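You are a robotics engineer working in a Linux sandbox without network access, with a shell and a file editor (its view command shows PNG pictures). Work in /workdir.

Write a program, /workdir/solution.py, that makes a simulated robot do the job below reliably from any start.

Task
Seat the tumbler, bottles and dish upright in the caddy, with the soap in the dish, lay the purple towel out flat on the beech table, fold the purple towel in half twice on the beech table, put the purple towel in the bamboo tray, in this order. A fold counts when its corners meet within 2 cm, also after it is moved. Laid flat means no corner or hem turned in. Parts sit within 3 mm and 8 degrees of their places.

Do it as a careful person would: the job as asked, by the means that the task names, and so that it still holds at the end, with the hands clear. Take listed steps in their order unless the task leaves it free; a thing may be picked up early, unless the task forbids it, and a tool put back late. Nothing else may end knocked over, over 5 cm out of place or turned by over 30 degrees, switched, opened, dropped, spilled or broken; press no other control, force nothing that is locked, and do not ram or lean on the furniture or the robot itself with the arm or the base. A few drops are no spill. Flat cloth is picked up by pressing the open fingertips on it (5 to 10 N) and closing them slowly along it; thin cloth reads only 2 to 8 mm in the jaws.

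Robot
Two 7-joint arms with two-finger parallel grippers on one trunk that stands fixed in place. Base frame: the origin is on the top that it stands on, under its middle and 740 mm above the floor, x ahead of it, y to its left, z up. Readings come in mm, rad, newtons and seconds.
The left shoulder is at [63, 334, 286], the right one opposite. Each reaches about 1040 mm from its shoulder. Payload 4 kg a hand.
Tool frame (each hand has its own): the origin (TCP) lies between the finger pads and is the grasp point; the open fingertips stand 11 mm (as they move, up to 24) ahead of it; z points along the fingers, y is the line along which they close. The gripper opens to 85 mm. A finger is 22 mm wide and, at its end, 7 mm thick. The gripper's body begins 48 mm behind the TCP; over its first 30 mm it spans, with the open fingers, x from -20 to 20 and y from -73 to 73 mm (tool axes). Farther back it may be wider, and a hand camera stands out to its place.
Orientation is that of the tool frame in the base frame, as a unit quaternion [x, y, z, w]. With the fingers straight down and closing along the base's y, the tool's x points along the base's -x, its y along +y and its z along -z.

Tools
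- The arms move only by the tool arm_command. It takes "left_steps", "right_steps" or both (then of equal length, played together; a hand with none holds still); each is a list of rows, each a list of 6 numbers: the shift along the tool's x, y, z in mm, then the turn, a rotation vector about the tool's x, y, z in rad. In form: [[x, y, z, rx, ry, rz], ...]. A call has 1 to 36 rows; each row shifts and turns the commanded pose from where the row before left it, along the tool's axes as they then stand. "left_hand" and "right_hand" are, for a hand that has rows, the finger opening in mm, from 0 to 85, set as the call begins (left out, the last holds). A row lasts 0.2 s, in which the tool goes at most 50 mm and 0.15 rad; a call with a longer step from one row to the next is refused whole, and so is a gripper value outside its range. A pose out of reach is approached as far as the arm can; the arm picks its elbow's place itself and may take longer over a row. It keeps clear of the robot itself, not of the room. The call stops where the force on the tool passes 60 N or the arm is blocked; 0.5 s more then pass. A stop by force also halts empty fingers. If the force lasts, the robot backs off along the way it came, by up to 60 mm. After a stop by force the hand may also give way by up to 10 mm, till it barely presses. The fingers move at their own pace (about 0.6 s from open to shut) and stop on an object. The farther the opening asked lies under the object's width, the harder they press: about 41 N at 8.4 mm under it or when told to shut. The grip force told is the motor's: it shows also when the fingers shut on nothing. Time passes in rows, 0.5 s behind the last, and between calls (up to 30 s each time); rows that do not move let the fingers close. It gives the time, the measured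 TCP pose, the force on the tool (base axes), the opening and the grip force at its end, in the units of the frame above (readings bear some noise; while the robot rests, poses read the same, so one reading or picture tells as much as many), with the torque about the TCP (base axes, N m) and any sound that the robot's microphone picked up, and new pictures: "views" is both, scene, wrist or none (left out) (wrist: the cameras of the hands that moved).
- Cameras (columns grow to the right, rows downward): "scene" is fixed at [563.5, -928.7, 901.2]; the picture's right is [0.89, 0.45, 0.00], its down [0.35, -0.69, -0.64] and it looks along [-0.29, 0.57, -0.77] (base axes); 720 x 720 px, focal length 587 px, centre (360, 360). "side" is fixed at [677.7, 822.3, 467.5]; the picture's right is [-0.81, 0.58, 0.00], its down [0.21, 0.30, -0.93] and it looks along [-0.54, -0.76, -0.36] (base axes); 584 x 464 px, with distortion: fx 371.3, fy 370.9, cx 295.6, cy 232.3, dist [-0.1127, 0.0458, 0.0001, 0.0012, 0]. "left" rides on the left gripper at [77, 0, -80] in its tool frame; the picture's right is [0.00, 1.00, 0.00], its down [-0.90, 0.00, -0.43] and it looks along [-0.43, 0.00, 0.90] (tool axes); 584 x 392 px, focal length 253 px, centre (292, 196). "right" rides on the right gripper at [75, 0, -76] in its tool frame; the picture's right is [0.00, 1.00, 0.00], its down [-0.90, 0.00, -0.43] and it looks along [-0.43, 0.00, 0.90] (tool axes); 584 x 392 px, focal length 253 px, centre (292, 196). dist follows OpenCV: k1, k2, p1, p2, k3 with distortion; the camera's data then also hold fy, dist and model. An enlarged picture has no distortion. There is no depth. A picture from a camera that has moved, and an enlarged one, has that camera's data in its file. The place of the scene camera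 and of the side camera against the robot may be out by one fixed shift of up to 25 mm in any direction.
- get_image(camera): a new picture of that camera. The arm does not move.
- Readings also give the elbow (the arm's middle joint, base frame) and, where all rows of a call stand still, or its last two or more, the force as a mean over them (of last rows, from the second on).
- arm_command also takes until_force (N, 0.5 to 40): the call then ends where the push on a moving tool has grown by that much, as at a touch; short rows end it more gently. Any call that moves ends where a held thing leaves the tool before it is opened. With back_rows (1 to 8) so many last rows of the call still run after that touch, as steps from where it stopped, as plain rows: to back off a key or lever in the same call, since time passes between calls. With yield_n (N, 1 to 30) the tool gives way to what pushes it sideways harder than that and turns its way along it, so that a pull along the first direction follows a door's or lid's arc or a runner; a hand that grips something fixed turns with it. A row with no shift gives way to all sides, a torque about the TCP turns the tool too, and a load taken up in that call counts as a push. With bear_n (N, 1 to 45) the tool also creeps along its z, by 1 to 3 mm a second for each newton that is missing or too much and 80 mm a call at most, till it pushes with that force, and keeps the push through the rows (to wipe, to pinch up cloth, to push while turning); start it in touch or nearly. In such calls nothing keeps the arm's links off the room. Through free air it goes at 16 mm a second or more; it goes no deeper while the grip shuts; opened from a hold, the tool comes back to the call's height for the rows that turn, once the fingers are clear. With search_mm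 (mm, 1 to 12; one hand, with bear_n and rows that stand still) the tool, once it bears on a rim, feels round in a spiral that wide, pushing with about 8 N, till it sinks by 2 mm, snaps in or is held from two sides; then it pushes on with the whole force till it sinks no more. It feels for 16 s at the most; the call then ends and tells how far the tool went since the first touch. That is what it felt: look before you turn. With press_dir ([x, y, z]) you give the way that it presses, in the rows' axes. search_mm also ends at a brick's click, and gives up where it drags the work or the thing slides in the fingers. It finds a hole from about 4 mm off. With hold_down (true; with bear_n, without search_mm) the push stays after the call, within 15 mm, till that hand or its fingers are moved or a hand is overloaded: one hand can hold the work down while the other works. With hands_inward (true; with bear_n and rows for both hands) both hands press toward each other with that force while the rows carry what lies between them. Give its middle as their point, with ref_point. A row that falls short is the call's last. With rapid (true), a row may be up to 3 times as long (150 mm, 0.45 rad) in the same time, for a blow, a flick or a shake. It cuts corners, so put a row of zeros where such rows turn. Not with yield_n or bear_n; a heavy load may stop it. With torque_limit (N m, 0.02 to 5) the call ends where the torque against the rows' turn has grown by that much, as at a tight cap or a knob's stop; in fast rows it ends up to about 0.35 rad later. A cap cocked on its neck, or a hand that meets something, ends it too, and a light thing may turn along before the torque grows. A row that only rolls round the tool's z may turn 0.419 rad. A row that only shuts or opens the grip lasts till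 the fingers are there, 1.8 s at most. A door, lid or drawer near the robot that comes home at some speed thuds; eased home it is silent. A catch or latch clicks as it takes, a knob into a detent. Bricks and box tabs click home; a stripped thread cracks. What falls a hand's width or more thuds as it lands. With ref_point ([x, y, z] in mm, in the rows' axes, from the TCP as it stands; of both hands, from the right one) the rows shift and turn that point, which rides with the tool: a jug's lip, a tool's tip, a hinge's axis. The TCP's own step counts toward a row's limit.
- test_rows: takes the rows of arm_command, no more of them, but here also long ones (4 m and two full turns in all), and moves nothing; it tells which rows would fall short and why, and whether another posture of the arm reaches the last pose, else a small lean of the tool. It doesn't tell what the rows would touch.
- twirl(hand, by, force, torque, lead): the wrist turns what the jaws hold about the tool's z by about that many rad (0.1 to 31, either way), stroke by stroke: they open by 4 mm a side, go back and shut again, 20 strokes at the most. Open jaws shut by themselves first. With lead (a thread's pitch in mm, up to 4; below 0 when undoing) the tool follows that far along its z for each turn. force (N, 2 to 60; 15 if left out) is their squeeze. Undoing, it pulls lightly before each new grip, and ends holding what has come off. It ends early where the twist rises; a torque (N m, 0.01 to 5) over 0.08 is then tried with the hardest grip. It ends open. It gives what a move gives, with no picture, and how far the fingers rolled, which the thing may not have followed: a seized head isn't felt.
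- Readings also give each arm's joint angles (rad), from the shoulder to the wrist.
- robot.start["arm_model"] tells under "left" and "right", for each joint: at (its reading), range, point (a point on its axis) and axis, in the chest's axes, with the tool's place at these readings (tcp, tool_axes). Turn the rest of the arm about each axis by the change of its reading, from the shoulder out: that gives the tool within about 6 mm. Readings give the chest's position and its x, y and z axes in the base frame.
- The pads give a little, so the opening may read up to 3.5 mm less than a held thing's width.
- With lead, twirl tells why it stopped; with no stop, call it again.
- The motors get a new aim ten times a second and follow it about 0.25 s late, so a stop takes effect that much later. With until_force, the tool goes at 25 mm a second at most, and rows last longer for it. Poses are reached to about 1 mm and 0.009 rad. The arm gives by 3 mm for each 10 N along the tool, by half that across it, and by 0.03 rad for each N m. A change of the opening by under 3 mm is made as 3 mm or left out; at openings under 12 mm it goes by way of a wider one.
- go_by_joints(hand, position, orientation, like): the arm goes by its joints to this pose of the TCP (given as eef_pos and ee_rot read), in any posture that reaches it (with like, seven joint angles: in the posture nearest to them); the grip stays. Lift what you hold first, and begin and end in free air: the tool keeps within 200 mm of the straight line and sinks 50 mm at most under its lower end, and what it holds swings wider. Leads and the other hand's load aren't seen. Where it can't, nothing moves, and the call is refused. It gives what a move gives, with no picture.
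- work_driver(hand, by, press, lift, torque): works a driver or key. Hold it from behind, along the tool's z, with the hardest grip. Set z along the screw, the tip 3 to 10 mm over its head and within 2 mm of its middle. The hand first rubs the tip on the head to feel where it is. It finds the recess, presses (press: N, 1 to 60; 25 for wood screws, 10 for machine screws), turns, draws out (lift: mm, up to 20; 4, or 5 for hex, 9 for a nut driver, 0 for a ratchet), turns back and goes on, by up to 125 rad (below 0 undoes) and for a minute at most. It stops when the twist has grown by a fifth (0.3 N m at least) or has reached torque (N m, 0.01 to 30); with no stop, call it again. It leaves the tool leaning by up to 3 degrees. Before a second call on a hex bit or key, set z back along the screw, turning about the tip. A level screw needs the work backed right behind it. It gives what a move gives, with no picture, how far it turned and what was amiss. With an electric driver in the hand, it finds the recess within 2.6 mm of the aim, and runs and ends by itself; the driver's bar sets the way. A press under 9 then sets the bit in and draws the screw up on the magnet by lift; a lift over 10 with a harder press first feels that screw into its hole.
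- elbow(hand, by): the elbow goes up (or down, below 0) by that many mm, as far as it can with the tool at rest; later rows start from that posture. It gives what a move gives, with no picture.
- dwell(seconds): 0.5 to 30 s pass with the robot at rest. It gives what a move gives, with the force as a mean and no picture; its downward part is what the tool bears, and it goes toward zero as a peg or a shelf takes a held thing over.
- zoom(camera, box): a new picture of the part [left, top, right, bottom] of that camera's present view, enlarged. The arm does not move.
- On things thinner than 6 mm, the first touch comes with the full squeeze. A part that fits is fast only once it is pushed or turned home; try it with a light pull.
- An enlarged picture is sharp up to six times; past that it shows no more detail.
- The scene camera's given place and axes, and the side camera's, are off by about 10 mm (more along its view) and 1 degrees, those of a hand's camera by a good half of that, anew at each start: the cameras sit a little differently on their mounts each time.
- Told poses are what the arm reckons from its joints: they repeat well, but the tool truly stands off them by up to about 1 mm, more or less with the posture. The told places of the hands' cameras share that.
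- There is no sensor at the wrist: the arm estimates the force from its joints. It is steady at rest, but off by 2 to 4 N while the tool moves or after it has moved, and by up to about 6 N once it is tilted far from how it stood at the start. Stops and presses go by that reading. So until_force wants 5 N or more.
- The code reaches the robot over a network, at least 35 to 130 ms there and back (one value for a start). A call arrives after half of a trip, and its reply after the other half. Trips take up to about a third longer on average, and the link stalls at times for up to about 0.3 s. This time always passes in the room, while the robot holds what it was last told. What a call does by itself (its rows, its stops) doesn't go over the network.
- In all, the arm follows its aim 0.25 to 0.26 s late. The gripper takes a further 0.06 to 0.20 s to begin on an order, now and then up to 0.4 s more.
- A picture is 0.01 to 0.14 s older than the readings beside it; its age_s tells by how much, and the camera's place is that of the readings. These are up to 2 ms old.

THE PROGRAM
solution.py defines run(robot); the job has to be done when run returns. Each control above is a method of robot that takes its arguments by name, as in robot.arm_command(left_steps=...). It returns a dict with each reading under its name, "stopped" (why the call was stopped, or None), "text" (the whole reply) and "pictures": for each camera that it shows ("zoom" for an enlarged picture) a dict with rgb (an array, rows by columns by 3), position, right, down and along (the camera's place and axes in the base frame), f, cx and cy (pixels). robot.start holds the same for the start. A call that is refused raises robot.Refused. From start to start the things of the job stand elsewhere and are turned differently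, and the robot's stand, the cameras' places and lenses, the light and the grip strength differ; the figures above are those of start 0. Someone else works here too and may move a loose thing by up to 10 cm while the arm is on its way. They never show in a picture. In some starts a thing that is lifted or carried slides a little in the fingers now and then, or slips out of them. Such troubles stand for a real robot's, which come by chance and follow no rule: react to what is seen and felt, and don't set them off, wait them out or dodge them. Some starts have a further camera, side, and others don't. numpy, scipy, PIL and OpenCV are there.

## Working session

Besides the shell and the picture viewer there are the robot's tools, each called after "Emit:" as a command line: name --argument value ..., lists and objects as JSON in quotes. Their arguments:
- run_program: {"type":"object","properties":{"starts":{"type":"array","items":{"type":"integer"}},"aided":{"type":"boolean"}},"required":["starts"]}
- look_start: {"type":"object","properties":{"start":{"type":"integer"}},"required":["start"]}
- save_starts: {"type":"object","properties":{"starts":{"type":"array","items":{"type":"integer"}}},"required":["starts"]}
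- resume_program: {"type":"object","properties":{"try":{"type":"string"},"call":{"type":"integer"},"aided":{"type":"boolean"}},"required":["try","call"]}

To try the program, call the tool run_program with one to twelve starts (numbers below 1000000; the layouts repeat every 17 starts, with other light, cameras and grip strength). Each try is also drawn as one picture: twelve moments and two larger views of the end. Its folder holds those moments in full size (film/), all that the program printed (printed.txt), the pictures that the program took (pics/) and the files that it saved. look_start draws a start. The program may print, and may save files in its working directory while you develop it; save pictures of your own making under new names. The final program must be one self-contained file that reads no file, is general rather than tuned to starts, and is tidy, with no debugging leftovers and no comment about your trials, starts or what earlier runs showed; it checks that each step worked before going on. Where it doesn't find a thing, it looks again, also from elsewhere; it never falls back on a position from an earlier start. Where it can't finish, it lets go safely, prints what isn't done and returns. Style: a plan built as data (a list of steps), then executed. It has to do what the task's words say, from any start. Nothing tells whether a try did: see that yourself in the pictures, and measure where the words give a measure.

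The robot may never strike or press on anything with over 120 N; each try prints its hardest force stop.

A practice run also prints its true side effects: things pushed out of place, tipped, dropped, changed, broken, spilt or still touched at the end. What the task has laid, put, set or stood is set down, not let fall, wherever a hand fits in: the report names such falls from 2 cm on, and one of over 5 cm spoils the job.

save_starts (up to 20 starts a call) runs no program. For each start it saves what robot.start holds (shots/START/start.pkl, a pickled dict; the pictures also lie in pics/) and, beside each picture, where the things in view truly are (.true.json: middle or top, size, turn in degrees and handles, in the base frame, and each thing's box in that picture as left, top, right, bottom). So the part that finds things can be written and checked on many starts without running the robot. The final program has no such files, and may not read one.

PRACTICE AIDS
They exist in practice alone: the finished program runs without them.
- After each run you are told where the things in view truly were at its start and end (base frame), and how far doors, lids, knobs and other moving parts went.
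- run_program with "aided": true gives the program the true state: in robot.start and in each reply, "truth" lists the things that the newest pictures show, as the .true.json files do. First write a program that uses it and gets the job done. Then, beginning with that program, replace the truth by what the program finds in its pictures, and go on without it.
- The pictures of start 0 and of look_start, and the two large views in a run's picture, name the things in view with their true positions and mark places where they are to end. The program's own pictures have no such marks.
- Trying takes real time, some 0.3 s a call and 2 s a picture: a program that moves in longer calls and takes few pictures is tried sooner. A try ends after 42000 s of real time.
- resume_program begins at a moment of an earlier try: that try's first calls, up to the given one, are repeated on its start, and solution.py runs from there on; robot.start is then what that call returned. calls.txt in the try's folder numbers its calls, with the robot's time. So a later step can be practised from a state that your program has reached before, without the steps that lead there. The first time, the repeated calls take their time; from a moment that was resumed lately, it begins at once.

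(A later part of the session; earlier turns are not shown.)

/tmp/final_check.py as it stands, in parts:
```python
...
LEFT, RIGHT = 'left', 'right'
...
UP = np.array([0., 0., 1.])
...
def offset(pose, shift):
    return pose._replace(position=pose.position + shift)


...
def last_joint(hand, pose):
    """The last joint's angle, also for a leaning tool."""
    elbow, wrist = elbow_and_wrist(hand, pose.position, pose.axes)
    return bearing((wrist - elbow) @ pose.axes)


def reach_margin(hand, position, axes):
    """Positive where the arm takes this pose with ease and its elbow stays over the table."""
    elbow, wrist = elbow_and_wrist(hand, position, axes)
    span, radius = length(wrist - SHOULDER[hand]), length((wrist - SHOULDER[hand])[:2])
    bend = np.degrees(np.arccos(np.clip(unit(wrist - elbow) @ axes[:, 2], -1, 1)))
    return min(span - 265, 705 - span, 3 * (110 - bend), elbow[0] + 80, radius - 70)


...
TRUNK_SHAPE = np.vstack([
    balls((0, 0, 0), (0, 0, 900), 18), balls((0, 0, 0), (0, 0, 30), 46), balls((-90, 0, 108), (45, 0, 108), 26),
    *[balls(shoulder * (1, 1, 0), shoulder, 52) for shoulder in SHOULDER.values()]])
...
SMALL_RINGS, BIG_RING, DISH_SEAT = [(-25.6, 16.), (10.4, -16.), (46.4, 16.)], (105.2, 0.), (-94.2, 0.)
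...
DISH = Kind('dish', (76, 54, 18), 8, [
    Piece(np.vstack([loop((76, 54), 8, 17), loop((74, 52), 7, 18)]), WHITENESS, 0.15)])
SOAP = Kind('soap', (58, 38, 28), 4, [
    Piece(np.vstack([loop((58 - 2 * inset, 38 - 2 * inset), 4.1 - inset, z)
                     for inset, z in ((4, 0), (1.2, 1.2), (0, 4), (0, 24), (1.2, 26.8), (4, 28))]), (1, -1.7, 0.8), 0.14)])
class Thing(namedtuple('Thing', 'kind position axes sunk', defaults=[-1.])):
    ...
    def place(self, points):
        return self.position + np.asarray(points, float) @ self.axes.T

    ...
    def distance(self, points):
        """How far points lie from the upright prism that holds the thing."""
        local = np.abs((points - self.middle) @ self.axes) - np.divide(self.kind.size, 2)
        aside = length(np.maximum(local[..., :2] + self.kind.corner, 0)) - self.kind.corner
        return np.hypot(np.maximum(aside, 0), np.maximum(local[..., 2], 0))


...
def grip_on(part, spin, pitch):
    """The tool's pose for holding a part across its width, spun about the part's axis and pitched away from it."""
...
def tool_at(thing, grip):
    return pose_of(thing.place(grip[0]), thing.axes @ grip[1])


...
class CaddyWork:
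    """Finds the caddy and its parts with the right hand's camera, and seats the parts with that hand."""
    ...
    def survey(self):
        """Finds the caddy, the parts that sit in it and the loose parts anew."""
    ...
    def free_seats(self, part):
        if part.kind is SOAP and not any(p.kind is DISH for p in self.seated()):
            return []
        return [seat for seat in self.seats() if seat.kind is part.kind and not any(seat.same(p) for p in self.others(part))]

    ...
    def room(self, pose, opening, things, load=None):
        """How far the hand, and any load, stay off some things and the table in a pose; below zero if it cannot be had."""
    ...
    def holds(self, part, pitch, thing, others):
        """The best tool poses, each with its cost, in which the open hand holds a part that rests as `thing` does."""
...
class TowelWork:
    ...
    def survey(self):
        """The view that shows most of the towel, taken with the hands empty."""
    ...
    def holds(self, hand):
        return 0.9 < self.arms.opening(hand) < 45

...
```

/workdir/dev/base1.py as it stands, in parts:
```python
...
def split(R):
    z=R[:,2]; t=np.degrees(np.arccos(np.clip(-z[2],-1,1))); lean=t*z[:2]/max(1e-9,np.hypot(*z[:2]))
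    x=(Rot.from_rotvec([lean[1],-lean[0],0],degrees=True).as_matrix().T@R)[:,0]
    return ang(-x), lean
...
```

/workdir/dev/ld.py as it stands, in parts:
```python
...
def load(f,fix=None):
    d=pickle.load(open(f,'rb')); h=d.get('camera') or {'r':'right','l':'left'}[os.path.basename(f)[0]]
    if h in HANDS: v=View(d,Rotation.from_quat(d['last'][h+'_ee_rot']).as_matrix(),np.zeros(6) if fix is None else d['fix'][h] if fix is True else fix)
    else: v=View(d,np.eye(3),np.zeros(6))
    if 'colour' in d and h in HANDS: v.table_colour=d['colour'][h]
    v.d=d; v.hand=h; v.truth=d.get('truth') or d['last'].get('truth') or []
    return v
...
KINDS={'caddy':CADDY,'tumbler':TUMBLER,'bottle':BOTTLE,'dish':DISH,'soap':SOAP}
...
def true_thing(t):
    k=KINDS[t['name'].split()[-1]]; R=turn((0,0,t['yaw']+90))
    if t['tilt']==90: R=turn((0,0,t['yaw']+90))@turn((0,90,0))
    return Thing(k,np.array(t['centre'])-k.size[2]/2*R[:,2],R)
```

```bash
cd /workdir; cat dev/p2a_see.py
```

```text
# ---------------------------------------------------------------- seeing the caddy and its parts

def loop(size, corner, height, at=(0., 0.)):
    """Points round a level rectangle with rounded corners."""
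    ways = direction(np.arange(3.75, 360, 7.5)).T
    return lifted(np.sign(ways) * (np.divide(size, 2) - corner) + corner * ways + at, height)


def ring(diameter, height, at=(0., 0.)):
    return loop((diameter, diameter), diameter / 2, height, at)


# A convex piece of a thing. Its tint weighs the logarithms of red, green and blue against the table's and is at
# least `least` on the piece. A piece with a `ridge` is a bright rim that wide, and not a filled shape.
Piece = namedtuple('Piece', 'points tint least ridge', defaults=[0.])
# A kind of thing, with the origin in the middle of its foot.
Kind = namedtuple('Kind', 'name size corner pieces')

WHITENESS, BRIGHTNESS = (-0.25, 0, 1), (0.5, 0.5, 0)
SMALL_RINGS, BIG_RING, DISH_SEAT = [(-25.6, 16.), (10.4, -16.), (46.4, 16.)], (105.2, 0.), (-94.2, 0.)
PLATE, DISH_FLOOR = 12., 5.

CADDY = Kind('caddy', (290, 74, 32), 2, [
    Piece(ring(59.8, 30, BIG_RING), BRIGHTNESS, -0.7, 3.),
    *[Piece(ring(35.5, 32, at), BRIGHTNESS, -0.7, 3.) for at in SMALL_RINGS],
    Piece(loop((81.8, 59.9), 0.5, 22, DISH_SEAT), BRIGHTNESS, -0.7, 3.5)])
TRAY = Kind('tray', (300, 200, 35), 2, [Piece(loop((294, 194), 3, 35), BRIGHTNESS, -0.7, 5.)])
TUMBLER = Kind('tumbler', (54, 54, 88), 27, [
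    Piece(np.vstack([ring(51, 0), ring(54, 2), ring(54, 86.5)]), (-1, 0.6, 0.4), 0.2),
    Piece(ring(48, 87), (0, -0.6, -0.4), 0.3)])
BOTTLE = Kind('bottle', (30, 30, 82), 15, [
    Piece(np.vstack([ring(26, 0), ring(30, 2), ring(30, 61), ring(23, 66)]), (1.2, -0.5, -0.6), 0.25),
    Piece(np.vstack([ring(20, 66), ring(20, 82)]), WHITENESS, 0.05)])
DISH = Kind('dish', (76, 54, 18), 8, [
    Piece(np.vstack([loop((76, 54), 8, 17), loop((74, 52), 7, 18)]), WHITENESS, 0.15)])
SOAP = Kind('soap', (58, 38, 28), 4, [
    Piece(np.vstack([loop((58 - 2 * inset, 38 - 2 * inset), 4.1 - inset, z)
                     for inset, z in ((4, 0), (1.2, 1.2), (0, 4), (0, 24), (1.2, 26.8), (4, 28))]), (1, -1.7, 0.8), 0.14)])


class Thing(namedtuple('Thing', 'kind position axes sunk', defaults=[-1.])):
    """A thing of some kind where it is; up to the height `sunk` it is hidden in a seat."""

    def place(self, points):
        return self.position + np.asarray(points, float) @ self.axes.T

    @property
    def seated(self):
        return self.sunk > 0

    @property
    def points(self):
        return self.place(np.vstack([piece.points for piece in self.kind.pieces]))

    @property
    def showing(self):
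        points = np.vstack([piece.points for piece in self.kind.pieces])
        return self.place(np.maximum(points, (-np.inf, -np.inf, self.sunk)))

    @property
    def middle(self):
        return self.place((0, 0, self.kind.size[2] / 2))

    @property
    def tilt(self):
        return np.degrees(np.arccos(np.clip(self.axes[2, 2], -1, 1)))

    def moved(self, shift, rotation, pivot):
        return self._replace(position=pivot + shift + rotation @ (self.position - pivot), axes=rotation @ self.axes)

    def carried(self, before, after):
        """Where the thing is once what carries it, a tool's pose or another thing, has gone from one place to another."""
        return self.moved(after.position - before.position, after.axes @ before.axes.T, before.position)

    def same(self, other):
        return other.kind is self.kind and length(other.middle - self.middle) < 28

    def distance(self, points):
        """How far points lie from the upright prism that holds the thing."""
        local = np.abs((points - self.middle) @ self.axes) - np.divide(self.kind.size, 2)
        aside = length(np.maximum(local[..., :2] + self.kind.corner, 0)) - self.kind.corner
        return np.hypot(np.maximum(aside, 0), np.maximum(local[..., 2], 0))


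def contour(view, thing, piece, count=64):
    """Points of a piece, in the thing's frame, that lie on its outline in a view, and the outward normals there."""
    pixels = view.pixel(thing.place(piece.points))
    order = cv2.convexHull(pixels.astype(np.float32), returnPoints=False)[:, 0]
    order = np.r_[order, order[0]]
    sides = np.diff(pixels[order], axis=0)
    arc = np.r_[0, np.cumsum(length(sides))]
    spots = (np.arange(count) + 0.5) / count * arc[-1]
    points = np.column_stack([np.interp(spots, arc, column) for column in piece.points[order].T])
    return points, -across(unit(sides[np.searchsorted(arc, spots) - 1]))


def find_edges(view, thing, piece, reach):
    """Looks for a piece's outline within `reach` mm. Returns the points in view, their normals (over the error to be
    expected), the pixels where they show, and whether they do."""
    points, normals = contour(view, thing, piece)
    pixels = view.pixel(thing.place(points))
    shown = view.clear(pixels) & (points[:, 2] > thing.sunk)
    points, normals, pixels = points[shown], normals[shown], pixels[shown]
    scale = view.focal / length(thing.place(piece.points.mean(axis=0)) - view.origin)
    offsets = np.linspace(-1, 1, 25) * reach * scale
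    width = max(1.3, offsets[1] - offsets[0], piece.ridge * scale)
    image = view.tinted(piece.tint)

    def profile(shift):
        return sample(image, pixels[:, None] + (offsets + shift)[:, None] * normals[:, None])

    if piece.ridge:
        inside = np.mean([profile(shift * width) for shift in (-0.35, -0.12, 0.12, 0.35)], axis=0)
        outside = [profile(shift * width) for shift in (-1, 1)]
        contrast = np.where(inside > np.max(outside, axis=0) - 0.08, inside - np.mean(outside, axis=0), 0)
    else:
        inside = profile(-width)
        contrast = inside - profile(width)
    contrast = np.where(inside > piece.least, contrast, 0)
    best = np.argmax(contrast * np.exp(-np.linspace(-0.7, 0.7, 25) ** 2), axis=1)
    peak = contrast[np.arange(len(best)), best]
    near = np.abs(offsets - offsets[best, None]) < 1.5 * width
    weights = np.maximum(contrast - 0.6 * peak[:, None], 0) * near + 1e-9 * near
    found = pixels + (weights @ offsets / weights.sum(axis=1))[:, None] * normals
    return points, normals / (0.3 + 0.3 * scale), found, (peak > 0.1) & (best > 0) & (best < 24)


def fit(thing, views, doubt=(10, 10, 10, 10, 10, 15), reaches=(8, 5, 3, 2), parts=()):
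    """Moves a thing till its edges lie on those in the views. Returns it and the share of its edges that then do.

    `doubt` tells how far it may well be shifted and turned; six further doubts let the views' camera shift and turn
    on its mount as well. The `parts` may hide it, and those that are seated move with it.
    """
    fix, movers = views[0].fix, [thing] + [part for part in parts if part.seated]

    def changed(change):
        amounts = change * doubt
        for view in views if len(doubt) > 6 else ():
            view.refit(fix + amounts[6:])
        return [mover.moved(thing.axes @ amounts[:3], turn(thing.axes @ amounts[3:6]), thing.middle) for mover in movers]

    def misses(change):
        trials = changed(change)
        return np.concatenate([np.sum((view.pixel(trials[index].place(points)) - found) * normals, axis=1)
                               for view, index, (points, normals, found, _) in edges])

    change, steps = np.zeros(len(doubt)), np.eye(len(doubt))
    for reach in reaches:
        trials = changed(change)
        screens = [part.showing for part in trials[1:] + [part for part in parts if not part.seated]]
        edges = [(view, index, find_edges(view if index else view.without(screens), trial, piece, reach))
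                 for view in views for index, trial in enumerate(trials) for piece in trial.kind.pieces]
        valid = np.concatenate([edge[3] for *_, edge in edges])
        if valid.sum() < 20:
            return changed(0 * change)[0], 0.
        trust = np.concatenate([np.where(edge[3], 0.05 if index else 0.15, 0) for _, index, edge in edges])
        for spread in (reach, reach / 2, reach / 2):
            errors = misses(change)
            slopes = np.column_stack([(misses(change + 0.01 * step) - errors) / 0.01 for step in steps])
            weighted = slopes.T * (trust / (1 + (errors / spread) ** 2) ** 2)
            change -= np.linalg.solve(weighted @ slopes + steps, weighted @ errors + change)
    return changed(change)[0], np.mean(valid & (np.abs(misses(change)) < 2))


def colours(view):
    """Which pixels have the colour of each kind of part."""
    red, green, blue = (view.tinted(tint) for tint in np.eye(3))
    teal = green - red > 0.5
    pink = (red + blue - 2 * green > 0.17) & (red > -0.32) & (np.abs(blue - red - 0.13) < 0.21)
    white = (blue > 0.08) & (blue - red > 0.2) & ~teal
    orange = 2.3 * red - green - blue > 0.6
    filled = {name: ndimage.binary_fill_holes(ndimage.binary_closing(mask, iterations=2))
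              for name, mask in ((TUMBLER.name, teal), (DISH.name, white), (BOTTLE.name, white | orange))}
    return filled | {SOAP.name: ndimage.binary_closing(pink, iterations=2)}


TABLE_GRID = np.stack(np.meshgrid(np.arange(-100., 600, 2), np.arange(-850., 500, 2)), axis=-1)


def patches(views, masks, height, least):
    """The middles and long ways of the patches at a height that fall within the mask in each view that shows them."""
    pixels = [view.pixel(lifted(TABLE_GRID, height)) for view in views]
    shown = np.array([view.clear(p) for view, p in zip(views, pixels)])
    within = np.array([cv2.remap(mask.astype(np.uint8), p.astype(np.float32), None, cv2.INTER_NEAREST) > 0
                       for mask, p in zip(masks, pixels)])
    labels, _ = ndimage.label((shown.sum(axis=0) > 1) & np.all(within | ~shown, axis=0))
    for label in np.flatnonzero(4 * np.bincount(labels.ravel())[1:] > least) + 1:
        points = TABLE_GRID[labels == label]
        middle, sizes, angle = cv2.minAreaRect(points.astype(np.float32))
        if max(sizes) < 130:
            yield np.array(middle), angle + 90 * (sizes[1] > sizes[0])


# How the parts may rest: the kind, its turn about y, the height of the face that shows from above, its least area.
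RESTS = [(TUMBLER, 0, 94, 900), (TUMBLER, 90, 35, 2000), (TUMBLER, -90, 35, 2000),
         (BOTTLE, 0, 89, 80), (BOTTLE, 90, 20, 1000), (BOTTLE, -90, 20, 1000), (DISH, 0, 24, 2200), (SOAP, 0, 33, 1000)]


def find_parts(views, rises):
    """The parts that the views show resting at these heights, each as it fits them best."""
    masks, found = [colours(view) for view in views], []
    for (kind, pitch, height, least), rise in product(RESTS, rises):
        for middle, yaw in patches(views, [mask[kind.name] for mask in masks], height + rise, least):
            axes = turn((0, 0, yaw)) @ turn((0, pitch, 0))
            centre = np.r_[middle, rise + (kind.size[1] / 2 + 2 if pitch else height - kind.size[2] / 2)]
            found.append(fit(Thing(kind, centre - kind.size[2] / 2 * axes[:, 2], axes), views, reaches=(12, 8, 5, 3)))
    parts = []
    for part, share in sorted(found, key=lambda pair: -pair[1]):
        if DEBUG: DEBUG(part, share)
        if share > 0.45 and abs(part.tilt - 45) > 20 and not any(p.kind is part.kind and length(p.middle - part.middle) < 0.9 * part.kind.size[1] for p in parts):
            parts.append(part)
    return parts


def find_rims(kind, views, parts=()):
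    """The caddy or tray as it fits the views best, and how well: its bright rims are sought in a plan of the views."""
    plans = []
    views = [view.without(part.showing for part in parts) for view in views]
    for view in views:
        pixels = view.pixel(lifted(TABLE_GRID, kind.size[2] + 3))
        plan = cv2.remap(view.tinted(BRIGHTNESS), pixels.astype(np.float32), None, cv2.INTER_LINEAR)
        ridges = cv2.GaussianBlur(plan, (0, 0), 0.7) - cv2.GaussianBlur(plan, (0, 0), 2.2)
        plans.append(np.clip(ridges, -0.06, 0.06) * view.clear(pixels, 10))
    plan, guesses = np.mean(plans, axis=0).astype(np.float32), []
    for yaw in range(0, 360, 2):
        rims = np.zeros((181, 181), np.float32)
        for piece in kind.pieces[:4]:
            cv2.polylines(rims, [np.int32(8 * (piece.points @ turn((0, 0, yaw)).T + 180)[:, :2])], True, 1, shift=4)
        _, score, _, (column, row) = cv2.minMaxLoc(cv2.filter2D(plan, -1, rims / rims.sum()))
        guesses.append((score, yaw, *TABLE_GRID[row, column]))
    return max((fit(Thing(kind, np.array([x, y, 3.]), turn((0, 0, yaw))), views, (8, 8, 4, 4, 2, 4))
                for _, yaw, x, y in sorted(guesses)[-3:]), key=lambda pair: pair[1])
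DEBUG = None
```

```bash
cd /workdir; cat > /tmp/soap18.py <<'E'
exec(open('/workdir/dev/ld.py').read())
class A: obstacles=TRUNK_SHAPE
fs=sorted(glob.glob('/workdir/runs/022_start18/*survey.pkl')); v=load(fs[-1],True)
print([(t['name'],t.get('centre'),t.get('yaw'),t.get('tilt')) for t in v.truth if t['name'].split()[-1] in KINDS])
th=[true_thing(t) for t in v.truth if t['name'].split()[-1] in KINDS]
c=CaddyWork(A()); c.caddy=th[0]
print(c.caddy.place((*DISH_SEAT,0)))
c.parts=[p._replace(sunk=15.) if c.caddy.distance(p.position)<3 else p for p in th[1:]]
print([(p.kind.name,p.seated) for p in c.parts])
soap=[p for p in c.parts if p.kind is SOAP][0]; seat=c.free_seats(soap)[0]
for name,others in (('all',c.others(soap)),('dish only',[p for p in c.parts if p.kind is DISH])):
  print(name)
  for pitch in (0,12,-12,22,-22,30,-30,38,-38):
    print(pitch,[(round(k),round(p.yaw)) for k,p in c.holds(soap,pitch,soap,others)],[(round(k),round(p.yaw)) for k,p in c.holds(soap,pitch,seat,others)], end=' | ')
    for spin in (0,180):
        pose=tool_at(seat,grip_on(soap,spin,pitch))
        print(round(pose.yaw),pose.lean.round(),[round(reach_margin(RIGHT,pose.position+r*UP,pose.axes)) for r in (0,25,60)],[round(c.room(offset(pose,r*UP),54,[p for p in others if p.kind is not DISH])) for r in (0,25,60)],round(last_joint(RIGHT,pose)),end='; ')
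    print()
E
python3 /tmp/soap18.py
```

```text
[('bamboo caddy', [275.0, -397.0, 22.0], -101.0, 0), ('teal tumbler', [378.0, -418.0, 62.0], 61.0, 0), ('travel bottle', [323.0, -391.0, 59.0], 111.0, 0), ('travel bottle', [253.0, -377.0, 59.0], 124.0, 0), ('travel bottle', [498.0, -631.0, 15.0], -6.0, 90), ('china soap dish', [182.0, -380.0, 27.0], 79.0, 0), ('pink guest soap', [378.0, -491.0, 20.0], 90.0, 0)]
[ 182.5 -379.     6. ]
[('tumbler', True), ('bottle', True), ('bottle', True), ('bottle', False), ('dish', True), ('soap', False)]
all
0 [] [] | 169 [0. 0.] [-109, -94, -70] [-1, -1, -1] -169; -11 [0. 0.] [-109, -94, -70] [-1, -1, -1] 11; 
12 [] [] | 169 [12. -2.] [-163, -143, -112] [-1, -1, -1] -164; -11 [-12.   2.] [-50, -40, -22] [-1, -1, -1] -177; 
-12 [] [] | 169 [-12.   2.] [-50, -40, -22] [-1, -1, -1] 3; -11 [12. -2.] [-163, -143, -112] [-1, -1, -1] 16; 
22 [] [] | 169 [22. -4.] [-197, -173, -139] [-1, -1, -1] -161; -11 [-22.   4.] [-2, 5, 18] [-1, -1, -1] -178; 
-22 [] [] | 169 [-22.   4.] [-2, 5, 18] [1, 22, 42] 2; -11 [22. -4.] [-197, -173, -139] [-1, -1, -1] 19; 
30 [] [] | 169 [29. -6.] [-202, -183, -152] [-1, -1, -1] -103; -11 [-29.   6.] [35, 39, 49] [-1, -1, -1] -178; 
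-30 [] [] | 169 [-29.   6.] [35, 39, 49] [-11, 6, 40] 2; -11 [29. -6.] [-202, -183, -152] [-1, -1, -1] 77; 
38 [] [] | 169 [37. -7.] [-234, -174, -153] [-1, -1, -1] -39; -11 [-37.   7.] [70, 73, 79] [-1, -1, -1] -179; 
-38 [] [] | 169 [-37.   7.] [70, 73, 79] [-15, -11, 23] 1; -11 [37. -7.] [-234, -174, -153] [-1, -1, -1] 141; 
dish only
0 [] [] | 169 [0. 0.] [-109, -94, -70] [-1, -1, -1] -169; -11 [0. 0.] [-109, -94, -70] [-1, -1, -1] 11; 
12 [] [] | 169 [12. -2.] [-163, -143, -112] [-1, -1, -1] -164; -11 [-12.   2.] [-50, -40, -22] [-1, -1, -1] -177; 
-12 [] [] | 169 [-12.   2.] [-50, -40, -22] [-1, -1, -1] 3; -11 [12. -2.] [-163, -143, -112] [-1, -1, -1] 16; 
22 [] [] | 169 [22. -4.] [-197, -173, -139] [-1, -1, -1] -161; -11 [-22.   4.] [-2, 5, 18] [-1, -1, -1] -178; 
-22 [] [(5, 169)] | 169 [-22.   4.] [-2, 5, 18] [54, 54, 55] 2; -11 [22. -4.] [-197, -173, -139] [-1, -1, -1] 19; 
30 [] [] | 169 [29. -6.] [-202, -183, -152] [-1, -1, -1] -103; -11 [-29.   6.] [35, 39, 49] [-1, -1, -1] -178; 
-30 [] [(5, 169)] | 169 [-29.   6.] [35, 39, 49] [66, 67, 67] 2; -11 [29. -6.] [-202, -183, -152] [-1, -1, -1] 77; 
38 [] [] | 169 [37. -7.] [-234, -174, -153] [-1, -1, -1] -39; -11 [-37.   7.] [70, 73, 79] [-1, -1, -1] -179; 
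-38 [] [(5, 169)] | 169 [-37.   7.] [70, 73, 79] [53, 68, 68] 1; -11 [37. -7.] [-234, -174, -153] [-1, -1, -1] 141; 
```

```bash
cd /workdir/runs; for d in 014_* 015_* 022_*; do grep -h "# plan\|# short\|# searched\|# entry" $d/log.txt | awk -v d=$d '/# plan/{p=$0} /# entry/{e=$0} /# short/{s=$0; if (p ~ /dish|soap/) print d, p, "|", e, "|", s} /# searched/{print "      SEARCHED", substr($0,1,45), (p ~ /dish|soap/ ? "" : p)}' | sed 's/   # //g' | cut -c1-230; done
```

```text
014_start0 plan dish c22 to [ 184. -397.   26.] t0 lean 30/30 yaw 100/-162 h90 |  | short 8.69 [ 0.5 -2.1 -0.9]
014_start0 plan dish c22 to [ 184. -397.   26.] t0 lean 30/30 yaw 100/-162 h90 |  | short 9.95 [ 0.5 -2.1  0. ]
014_start0 plan dish c22 to [ 184. -397.   26.] t0 lean 30/30 yaw 100/-162 h90 |  | short 7.06 [ 0.5 -0.9 -0.6]
014_start0 plan dish c22 to [ 184. -397.   26.] t0 lean 30/30 yaw 100/-162 h90 |  | short 9.50 [ 1.1 -1.  -1.2]
014_start0 plan dish c22 to [ 184. -397.   26.] t1 lean 30/30 yaw 99/-162 h90 |  | short 8.31 [ 1.2 -2.5 -1.8]
014_start0 plan dish c22 to [ 184. -397.   26.] t1 lean 30/30 yaw 99/-162 h90 |  | short 1.05 [ 1.2 -1.5  3.2]
014_start0 plan soap c21 to [ 184. -397.   35.] t1 lean 31/29 yaw -178/-162 h120 |  | short 2.92 [ 1.1 -0.5  0.7]
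014_start0 plan soap c21 to [ 184. -397.   35.] t1 lean 31/29 yaw -161/-162 h62 |  | short 2.92 [ 1.4 -1.1  2.4]
014_start1 plan dish c18 to [ 180. -373.   25.] t0 lean 22/22 yaw 179/169 h90 |  | short 9.43 [ 0.7 -0.3 -1.7]
014_start1 plan dish c18 to [ 180. -373.   25.] t0 lean 22/22 yaw 179/169 h90 |  | short 5.79 [ 0.9  1.1 -1. ]
014_start1 plan dish c18 to [ 180. -373.   25.] t0 lean 22/22 yaw 179/169 h90 |  | short 2.03 [ 1.6 -1.2 -1.2]
014_start1 plan soap c37 to [ 180. -373.   34.] t0 lean 22/22 yaw 180/170 h120 |  | short 4.01 [-0.7 -1.3 -1.4]
014_start10 plan dish c21 to [ 187. -351.   24.] t6 lean 22/23 yaw -90/-180 h62 |  | short 0.79 [ 0.3 -0.7  2.6]
014_start10 plan soap c20 to [ 188. -350.   32.] t6 lean 20/23 yaw -97/-180 h120 |  | short 3.65 [ 2.  -1.7  1.2]
014_start11 plan dish c19 to [ 224. -321.   22.] t3 lean 27/21 yaw 131/157 h90 |  | short 9.16 [-0.6  0.6 -0.5]
014_start11 plan dish c19 to [ 224. -321.   22.] t3 lean 27/21 yaw 131/157 h90 |  | short 1.29 [-2.  -0.1  2.2]
014_start11 plan soap c18 to [ 224. -320.   30.] t4 lean 21/20 yaw 146/157 h62 |  | short 2.28 [-1.  -0.5  1.1]
015_start1 plan dish c18 to [ 179. -373.   26.] t0 lean 22/22 yaw 180/170 h90 | entry [ 0.2  0.1 17.7] dish[176,-372,44]t0.2/3 e(-0.8,-0.0,3.7)y0.2 | short [ 0.8 -0.5  7.2]
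      SEARCHED searched [-2.7 -1.6  1.1] time: 98.0 lef 
015_start1 plan soap c85 to [ 173. -374.   35.] t0 lean 30/30 yaw 180/170 h120 | entry [ 0.3 -0.5 21. ] soap[177,-375,56]t0.3/2 e(-0.7,-0.4,4.2)y-0.1 | short [-0.3  0.3  6.2]
      SEARCHED searched [5.  1.5 5.3] time: 174.3 left_ 
      SEARCHED searched [7.5 1.3 1.1] time: 244.2 left_ plan bottle c14 to [ 317. -396.   58.] t0 lean 13/12 yaw 170/164 h62
      SEARCHED searched [3.7 1.3 0.9] time: 146.5 left_ plan bottle c10 to [ 341. -363.   58.] t0 lean 0/0 yaw 143/177 h62
015_start12 plan dish c12 to [ 445. -384.   25.] t1 lean 7/1 yaw 123/177 h62 | entry [ 0.8  0.1 17.5] dish[441,-384,43]t0.6/1 e(-0.0,0.3,-0.4)y0.4 | short [-1.  -0.1 10.8]
      SEARCHED searched [-7.3  2.5  0.1] time: 213.6 le 
      SEARCHED searched [3.3 0.6 0.7] time: 271.5 left_ plan bottle c11 to [ 307. -392.   58.] t1 lean 1/1 yaw 162/176 h62
015_start12 plan soap c11 to [ 449. -387.   35.] t0 lean 0/0 yaw -177/176 h62 | entry [-0.5  0.1 20.7] soap[449,-387,56]t0.1/0 e(0.3,0.1,-0.2)y-0.4 | short [-0.5 -0.2  2.3]
      SEARCHED searched [-0.5  0.7  1.5] time: 98.7 lef plan tumbler c14 to [ 263. -404.   63.] t0 lean 20/12 yaw 73/161 h120
      SEARCHED searched [ 1.3 -0.7  0.5] time: 192.3 le plan bottle c20 to [ 390. -428.   59.] t0 lean 37/54 yaw 91/161 h62
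015_start15 plan dish c14 to [ 460. -417.   26.] t0 lean 10/0 yaw -176/176 h120 | entry [-0.3  0.7 18.1] dish[457,-419,44]t0.3/1 e(-1.8,-0.1,1.4)y0.0 | short [ 0.2 -0.7 10.7]
      SEARCHED searched [-1.   0.7  2.1] time: 251.0 le 
015_start15 plan soap c11 to [ 459. -419.   37.] t1 lean 0/1 yaw 152/176 h62 | entry [ 0.3  0.1 20.8] soap[459,-419,58]t0.4/0 e(-0.9,-0.1,1.6)y-0.4 | short [-1.   0.3  2.2]
      SEARCHED searched [3.4 0.  0.6] time: 114.5 left_ plan bottle c10 to [ 375. -361.   58.] t1 lean 0/1 yaw 161/175 h62
      SEARCHED searched [10.7 -2.5 -0.1] time: 182.5 le plan bottle c11 to [ 337. -390.   57.] t1 lean 0/1 yaw 150/-170 h62
      SEARCHED searched [-1.6 -3.9  0. ] time: 88.0 lef plan tumbler c18 to [ 223. -335.   61.] t0 lean 22/22 yaw 139/171 h62
      SEARCHED searched [ 4.6 -0.6 -0.2] time: 172.9 le plan bottle c12 to [ 315. -353.   57.] t3 lean 0/3 yaw 138/143 h120
015_start3 plan dish c15 to [ 407. -409.   28.] t4 lean 0/4 yaw 58/158 h62 | entry [-0.7  0.1 18. ] dish[403,-407,46]t3.5/4 e(0.5,-0.1,5.0)y-0.0 | short [-0.7 -0.2 12.3]
      SEARCHED searched [-4.6  0.1  6.1] time: 300.1 le 
      SEARCHED searched [-0.2 -2.2  1.6] time: 330.6 le plan tumbler c18 to [ 222. -338.   58.] t3 lean 21/22 yaw 171/174 h62
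015_start3 plan dish c12 to [ 407. -407.   26.] t3 lean 6/3 yaw 159/159 h62 | entry [-0.5  0.  18. ] dish[408,-407,44]t3.2/2 e(0.3,0.0,1.4)y-0.1 | short [-0.4  0.9  3.3]
015_start3 plan soap c13 to [ 408. -407.   38.] t3 lean 0/3 yaw -168/158 h62 | entry [ 0.5  0.2 20.2] soap[407,-406,58]t3.1/1 e(-1.0,-0.0,-0.2)y-0.4 | short [-0.4 -0.5  0.3]
      SEARCHED searched [-4.3 -3.3  1.5] time: 425.0 le plan tumbler c18 to [ 222. -338.   58.] t3 lean 21/22 yaw 174/173 h62
      SEARCHED searched [ 4.6 -9.1  1.4] time: 218.3 le plan bottle c12 to [ 384. -418.   57.] t0 lean 0/0 yaw 141/-160 h62
022_start17 plan dish c22 to [ 183. -396.   26.] t0 lean 30/30 yaw 100/-162 h90 | entry [ 0.3  0.2 18.5] dish[183,-396,45]t0.2/0 e(-1.1,0.0,-0.2)y-0.5 | short [-0.1 -0.   0.4]
022_start17 plan soap c21 to [ 183. -395.   36.] t0 lean 30/30 yaw -178/-162 h120 | entry [ 0.5 -0.4 21.1] soap[183,-397,57]t0.3/0 e(0.5,0.5,0.8)y0.5 | short [-0.2  0.6  2.2]
022_start18 plan dish c18 to [ 180. -373.   26.] t0 lean 22/22 yaw 180/170 h90 | entry [ 0.2  0.1 18.1] dish[180,-373,44]t0.0/0 e(-0.6,0.3,0.2)y0.4 | short [ 0.1 -0.3  9.7]
      SEARCHED searched [ 2.5 -6.8  0.4] time: 101.0 le 
022_start19 plan dish c12 to [ 479. -386.   26.] t0 lean 0/0 yaw -157/175 h62 | entry [ 0.5  0.2 17.7] dish[479,-386,43]t0.4/0 e(-0.4,-0.2,-0.5)y0.3 | short [-0.9 -0.   9.4]
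      SEARCHED searched [1.6 2.3 0.3] time: 204.6 left_ 
022_start19 plan soap c28 to [ 478. -388.   35.] t1 lean 38/38 yaw 175/175 h120 | entry [-0.3 -0.1 21.2] soap[479,-387,56]t1.2/1 e(0.8,-0.4,0.3)y-0.4 | short [ 0.2 -0.   2. ]
022_start20 plan dish c16 to [ 405. -413.   30.] t5 lean 0/5 yaw 58/156 h62 | entry [-0.4  0.  16.9] dish[407,-412,47]t4.7/5 e(-0.4,0.3,0.0)y-0.1 | short [-0.3 -0.7  1. ]
022_start20 plan soap c13 to [ 406. -414.   39.] t1 lean 7/1 yaw -167/156 h62 | entry [-0.3 -0.1 20.9] soap[407,-415,60]t1.0/2 e(-0.5,-0.1,0.2)y-0.1 | short [ 0.7 -0.5 -0.2]
022_start21 plan dish c14 to [ 445. -469.   26.] t0 lean 9/0 yaw 102/178 h62 | entry [-0.2  0.1 18. ] dish[445,-468,44]t0.6/1 e(-0.8,-0.3,-0.6)y-0.3 | short [-0.  -0.4  0.9]
022_start21 plan soap c11 to [ 445. -468.   37.] t1 lean 0/1 yaw 86/178 h120 | entry [ 0.4  0.4 21.3] soap[445,-469,58]t1.0/1 e(-0.8,-0.3,-0.1)y-0.4 | short [-0.9 -0.2  0.3]
022_start22 plan dish c14 to [ 371. -386.   27.] t1 lean 8/1 yaw -156/-169 h62 | entry [-0.3  0.6 17.8] dish[372,-386,45]t0.8/1 e(0.6,0.2,-0.5)y-0.1 | short [-0.2 -0.1  1.1]
022_start22 plan soap c13 to [ 371. -385.   37.] t1 lean 0/1 yaw -169/-169 h62 | entry [-0.4 -0.1 20.8] soap[373,-384,58]t0.6/1 e(0.6,0.2,0.0)y0.0 | short [ 0.2  0.4 -0. ]
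```

```bash
cd /workdir/runs; cat /tmp/pi2.py; python3 /tmp/pi2.py 022_start17 022_start19 022_start20 021_start0 021_start3 2>&1 | cut -c1-170 | head -120
```

```text
import sys,re,numpy as np
np.set_printoptions(precision=0,suppress=True,linewidth=200)
for run in sys.argv[1:]:
    L=open(run+'/log.txt').read().split('\n'); I=[k for k,l in enumerate(L) if l.startswith('FOLD2')]
    if not I: continue
    i=I[-1]
    get=lambda l: np.array(eval(re.search(r'\(\[\[.*\]\]',l).group(0)[1:]),float)
    c=get(L[i]); order=np.argsort(c[:,2]); 
    a,b=order[:2]; mate={0:1,1:0,2:3,3:2}; order=[a,mate[a]]+[k for k in range(4) if k not in (a,mate[a])]
    f1=get([l for l in L[:i] if l.startswith('FOLD1')][-1]); order[2:]=sorted(order[2:],key=lambda k:-f1[k,2])
    print('==',run)
    for l in L[i:]:
        m=re.search(r'L(\[.*?\])w([\d.]+)F\d+ R(\[.*?\])w([\d.]+)',l)
        if m and ('pinch' in l or 'put_in' in l and 'find' not in l and 'park' not in l and 'rise' not in l) and '[[' in l:
            c=get(l)[order]; Lp,R=np.array(eval(m.group(1)),float),np.array(eval(m.group(3)),float)
            u=(Lp-R)[:2]; u/=np.linalg.norm(u); u*=np.sign(u[0]); v=np.array([-u[1],u[0]]); G=min((Lp,R),key=lambda p:np.linalg.norm(p-c[0]))
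            print(l.split()[0][:22].ljust(22),'w',m.group(2),m.group(4),'zg',G[2],'behind',-(c[:,:2]-G[:2])@v,'x',(c[:,:2]-G[:2])@u,'z',c[:,2])
        if l[:4]=='TRAY': break
== 022_start17
271_take_pinch         w 80.3 80.3 zg 41.0 behind [ 93. 101. 108.  91.] x [-32. -36. -32. -32.] z [ 3.  9. 19. 23.]
272_take_pinch         w 80.3 80.3 zg 33.0 behind [ 93. 101. 108.  91.] x [-33. -36. -33. -32.] z [ 3.  9. 19. 23.]
273_take_pinch         w 19.1 19.4 zg 34.0 behind [66. 73. 77. 58.] x [-32. -36. -33. -32.] z [ 4. 12. 23. 28.]
274_put_in_take        w 15.1 18.0 zg 122.0 behind [44. 48. 56. 46.] x [-35. -36. -36. -37.] z [33. 37. 46. 61.]
276_act_put_in         w 15.1 17.6 zg 49.0 behind [69. 74. 76. 61.] x [-37. -36. -37. -35.] z [ 9. 15. 24. 31.]
278_act_put_in         w 15.1 18.0 zg 44.0 behind [69. 74. 75. 59.] x [-37. -37. -37. -36.] z [10. 15. 25. 33.]
279_act_put_in         w 40.3 40.7 zg 40.0 behind [83. 87. 87. 71.] x [-37. -36. -37. -36.] z [10. 16. 26. 32.]
280_act_put_in         w 61.6 61.9 zg 35.0 behind [94. 98. 98. 81.] x [-36. -36. -37. -35.] z [10. 16. 26. 33.]
281_act_put_in         w 82.4 82.4 zg 28.0 behind [103. 107. 107.  90.] x [-37. -36. -36. -36.] z [10. 16. 27. 33.]
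== 022_start19
266_take_pinch         w 80.0 80.0 zg 39.0 behind [ 94. 102. 103.  86.] x [-38. -33. -38. -23.] z [ 3.  6. 15. 27.]
267_take_pinch         w 80.0 80.0 zg 30.0 behind [ 94. 102. 103.  85.] x [-38. -33. -38. -22.] z [ 3.  6. 15. 31.]
268_take_pinch         w 16.4 17.6 zg 35.0 behind [68. 75. 75. 46.] x [-40. -36. -40. -23.] z [ 3.  5. 15. 38.]
269_put_in_take        w 16.0 16.4 zg 122.0 behind [43. 45. 53. 49.] x [-41. -40. -42. -30.] z [31. 38. 43. 65.]
271_act_put_in         w 16.0 16.4 zg 52.0 behind [69. 72. 75. 54.] x [-42. -40. -42. -30.] z [ 9. 14. 22. 36.]
273_act_put_in         w 16.0 16.4 zg 51.0 behind [71. 73. 76. 54.] x [-41. -39. -41. -30.] z [ 9. 14. 22. 37.]
274_act_put_in         w 40.4 40.4 zg 42.0 behind [84. 86. 88. 63.] x [-40. -38. -40. -27.] z [ 9. 14. 22. 40.]
275_act_put_in         w 59.6 58.8 zg 37.0 behind [95. 97. 99. 74.] x [-41. -38. -40. -28.] z [ 9. 14. 22. 40.]
276_act_put_in         w 82.0 82.0 zg 29.0 behind [107. 109. 110.  85.] x [-41. -38. -39. -27.] z [ 9. 14. 22. 40.]
== 022_start20
274_take_pinch         w 80.5 80.5 zg 38.0 behind [ 91.  99. 101.  84.] x [-33. -27. -40. -38.] z [ 3. 10. 16. 24.]
275_take_pinch         w 80.5 80.5 zg 30.0 behind [ 91.  98. 100.  82.] x [-33. -27. -40. -36.] z [ 3. 10. 17. 27.]
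276_take_pinch         w 18.7 19.3 zg 36.0 behind [65. 70. 69. 47.] x [-34. -29. -43. -38.] z [ 3. 14. 18. 28.]
277_put_in_take        w 18.4 16.7 zg 119.0 behind [38. 44. 45. 38.] x [-38. -32. -44. -43.] z [37. 43. 49. 79.]
279_act_put_in         w 18.0 16.7 zg 52.0 behind [58. 63. 61. 42.] x [-41. -35. -47. -46.] z [ 9. 18. 22. 32.]
281_act_put_in         w 18.0 16.7 zg 52.0 behind [59. 64. 63. 43.] x [-41. -35. -47. -45.] z [ 9. 18. 23. 32.]
282_act_put_in         w 40.9 40.3 zg 42.0 behind [75. 79. 78. 54.] x [-39. -33. -45. -43.] z [ 9. 18. 23. 38.]
283_act_put_in         w 60.8 61.6 zg 34.0 behind [86. 91. 88. 61.] x [-38. -32. -44. -41.] z [ 9. 19. 24. 42.]
284_act_put_in         w 81.5 82.8 zg 27.0 behind [94. 98. 96. 69.] x [-37. -31. -44. -41.] z [ 9. 20. 24. 42.]
== 021_start0
135_take_pinch         w 80.5 80.5 zg 40.0 behind [ 94. 102. 104.  89.] x [-43. -37. -32. -32.] z [ 3.  8. 20. 26.]
136_take_pinch         w 80.5 80.5 zg 30.0 behind [ 94. 103. 103.  87.] x [-44. -37. -33. -32.] z [ 3.  8. 21. 29.]
137_take_pinch         w 14.5 20.0 zg 36.0 behind [68. 77. 76. 48.] x [-43. -37. -32. -30.] z [ 3. 10. 22. 38.]
138_put_in_take        w 13.6 16.1 zg 121.0 behind [22. 43. 54. 53.] x [-43. -39. -32. -32.] z [19. 36. 46. 74.]
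140_folds_put_in       w 13.6 16.1 zg 50.0 behind [67. 73. 73. 54.] x [-47. -38. -33. -36.] z [ 9. 14. 25. 32.]
142_folds_put_in       w 13.6 16.1 zg 50.0 behind [67. 73. 73. 54.] x [-47. -38. -33. -36.] z [ 9. 14. 25. 32.]
143_folds_put_in       w 40.7 40.5 zg 46.0 behind [78. 85. 85. 65.] x [-47. -40. -34. -37.] z [ 9. 14. 25. 35.]
144_folds_put_in       w 62.8 62.3 zg 39.0 behind [92. 97. 97. 77.] x [-45. -38. -32. -36.] z [ 9. 14. 26. 34.]
145_folds_put_in       w 80.7 80.5 zg 34.0 behind [103. 108. 107.  88.] x [-44. -36. -31. -35.] z [ 9. 14. 25. 34.]
== 021_start3
144_take_pinch         w 80.5 80.0 zg 42.0 behind [ 96. 101.  98.  83.] x [-39. -19. -31. -32.] z [ 3.  9. 18. 23.]
145_take_pinch         w 80.8 80.0 zg 33.0 behind [ 96. 101.  98.  82.] x [-39. -19. -30. -32.] z [ 3.  9. 18. 23.]
146_take_pinch         w 64.5 64.8 zg 30.0 behind [89. 94. 90. 69.] x [-38. -17. -29. -30.] z [ 3. 10. 20. 32.]
147_take_pinch         w 47.5 50.0 zg 33.0 behind [81. 86. 82. 60.] x [-38. -17. -29. -29.] z [ 3. 10. 20. 33.]
148_take_pinch         w 34.0 33.5 zg 35.0 behind [72. 77. 73. 51.] x [-40. -20. -31. -31.] z [ 4. 10. 20. 32.]
149_take_pinch         w 20.0 20.0 zg 36.0 behind [68. 73. 67. 40.] x [-42. -23. -33. -37.] z [ 3.  9. 19. 32.]
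150_take_pinch         w 14.8 17.2 zg 36.0 behind [66. 72. 65. 34.] x [-44. -24. -35. -38.] z [ 3. 10. 19. 34.]
151_put_in_take        w 13.2 16.0 zg 122.0 behind [36. 42. 48. 35.] x [-48. -26. -35. -40.] z [39. 44. 53. 83.]
153_folds_put_in       w 13.2 16.0 zg 49.0 behind [62. 68. 64. 37.] x [-48. -27. -36. -39.] z [ 9. 15. 25. 39.]
155_folds_put_in       w 13.2 16.0 zg 48.0 behind [63. 69. 64. 37.] x [-48. -27. -36. -39.] z [ 9. 15. 26. 39.]
156_folds_put_in       w 40.5 40.0 zg 44.0 behind [78. 83. 77. 44.] x [-46. -24. -35. -39.] z [ 9. 15. 25. 42.]
157_folds_put_in       w 62.5 62.5 zg 39.0 behind [90. 95. 88. 58.] x [-44. -23. -34. -39.] z [ 9. 15. 25. 41.]
158_folds_put_in       w 80.8 80.5 zg 35.0 behind [ 95. 100.  94.  75.] x [-45. -23. -35. -39.] z [ 9. 15. 26. 36.]
```

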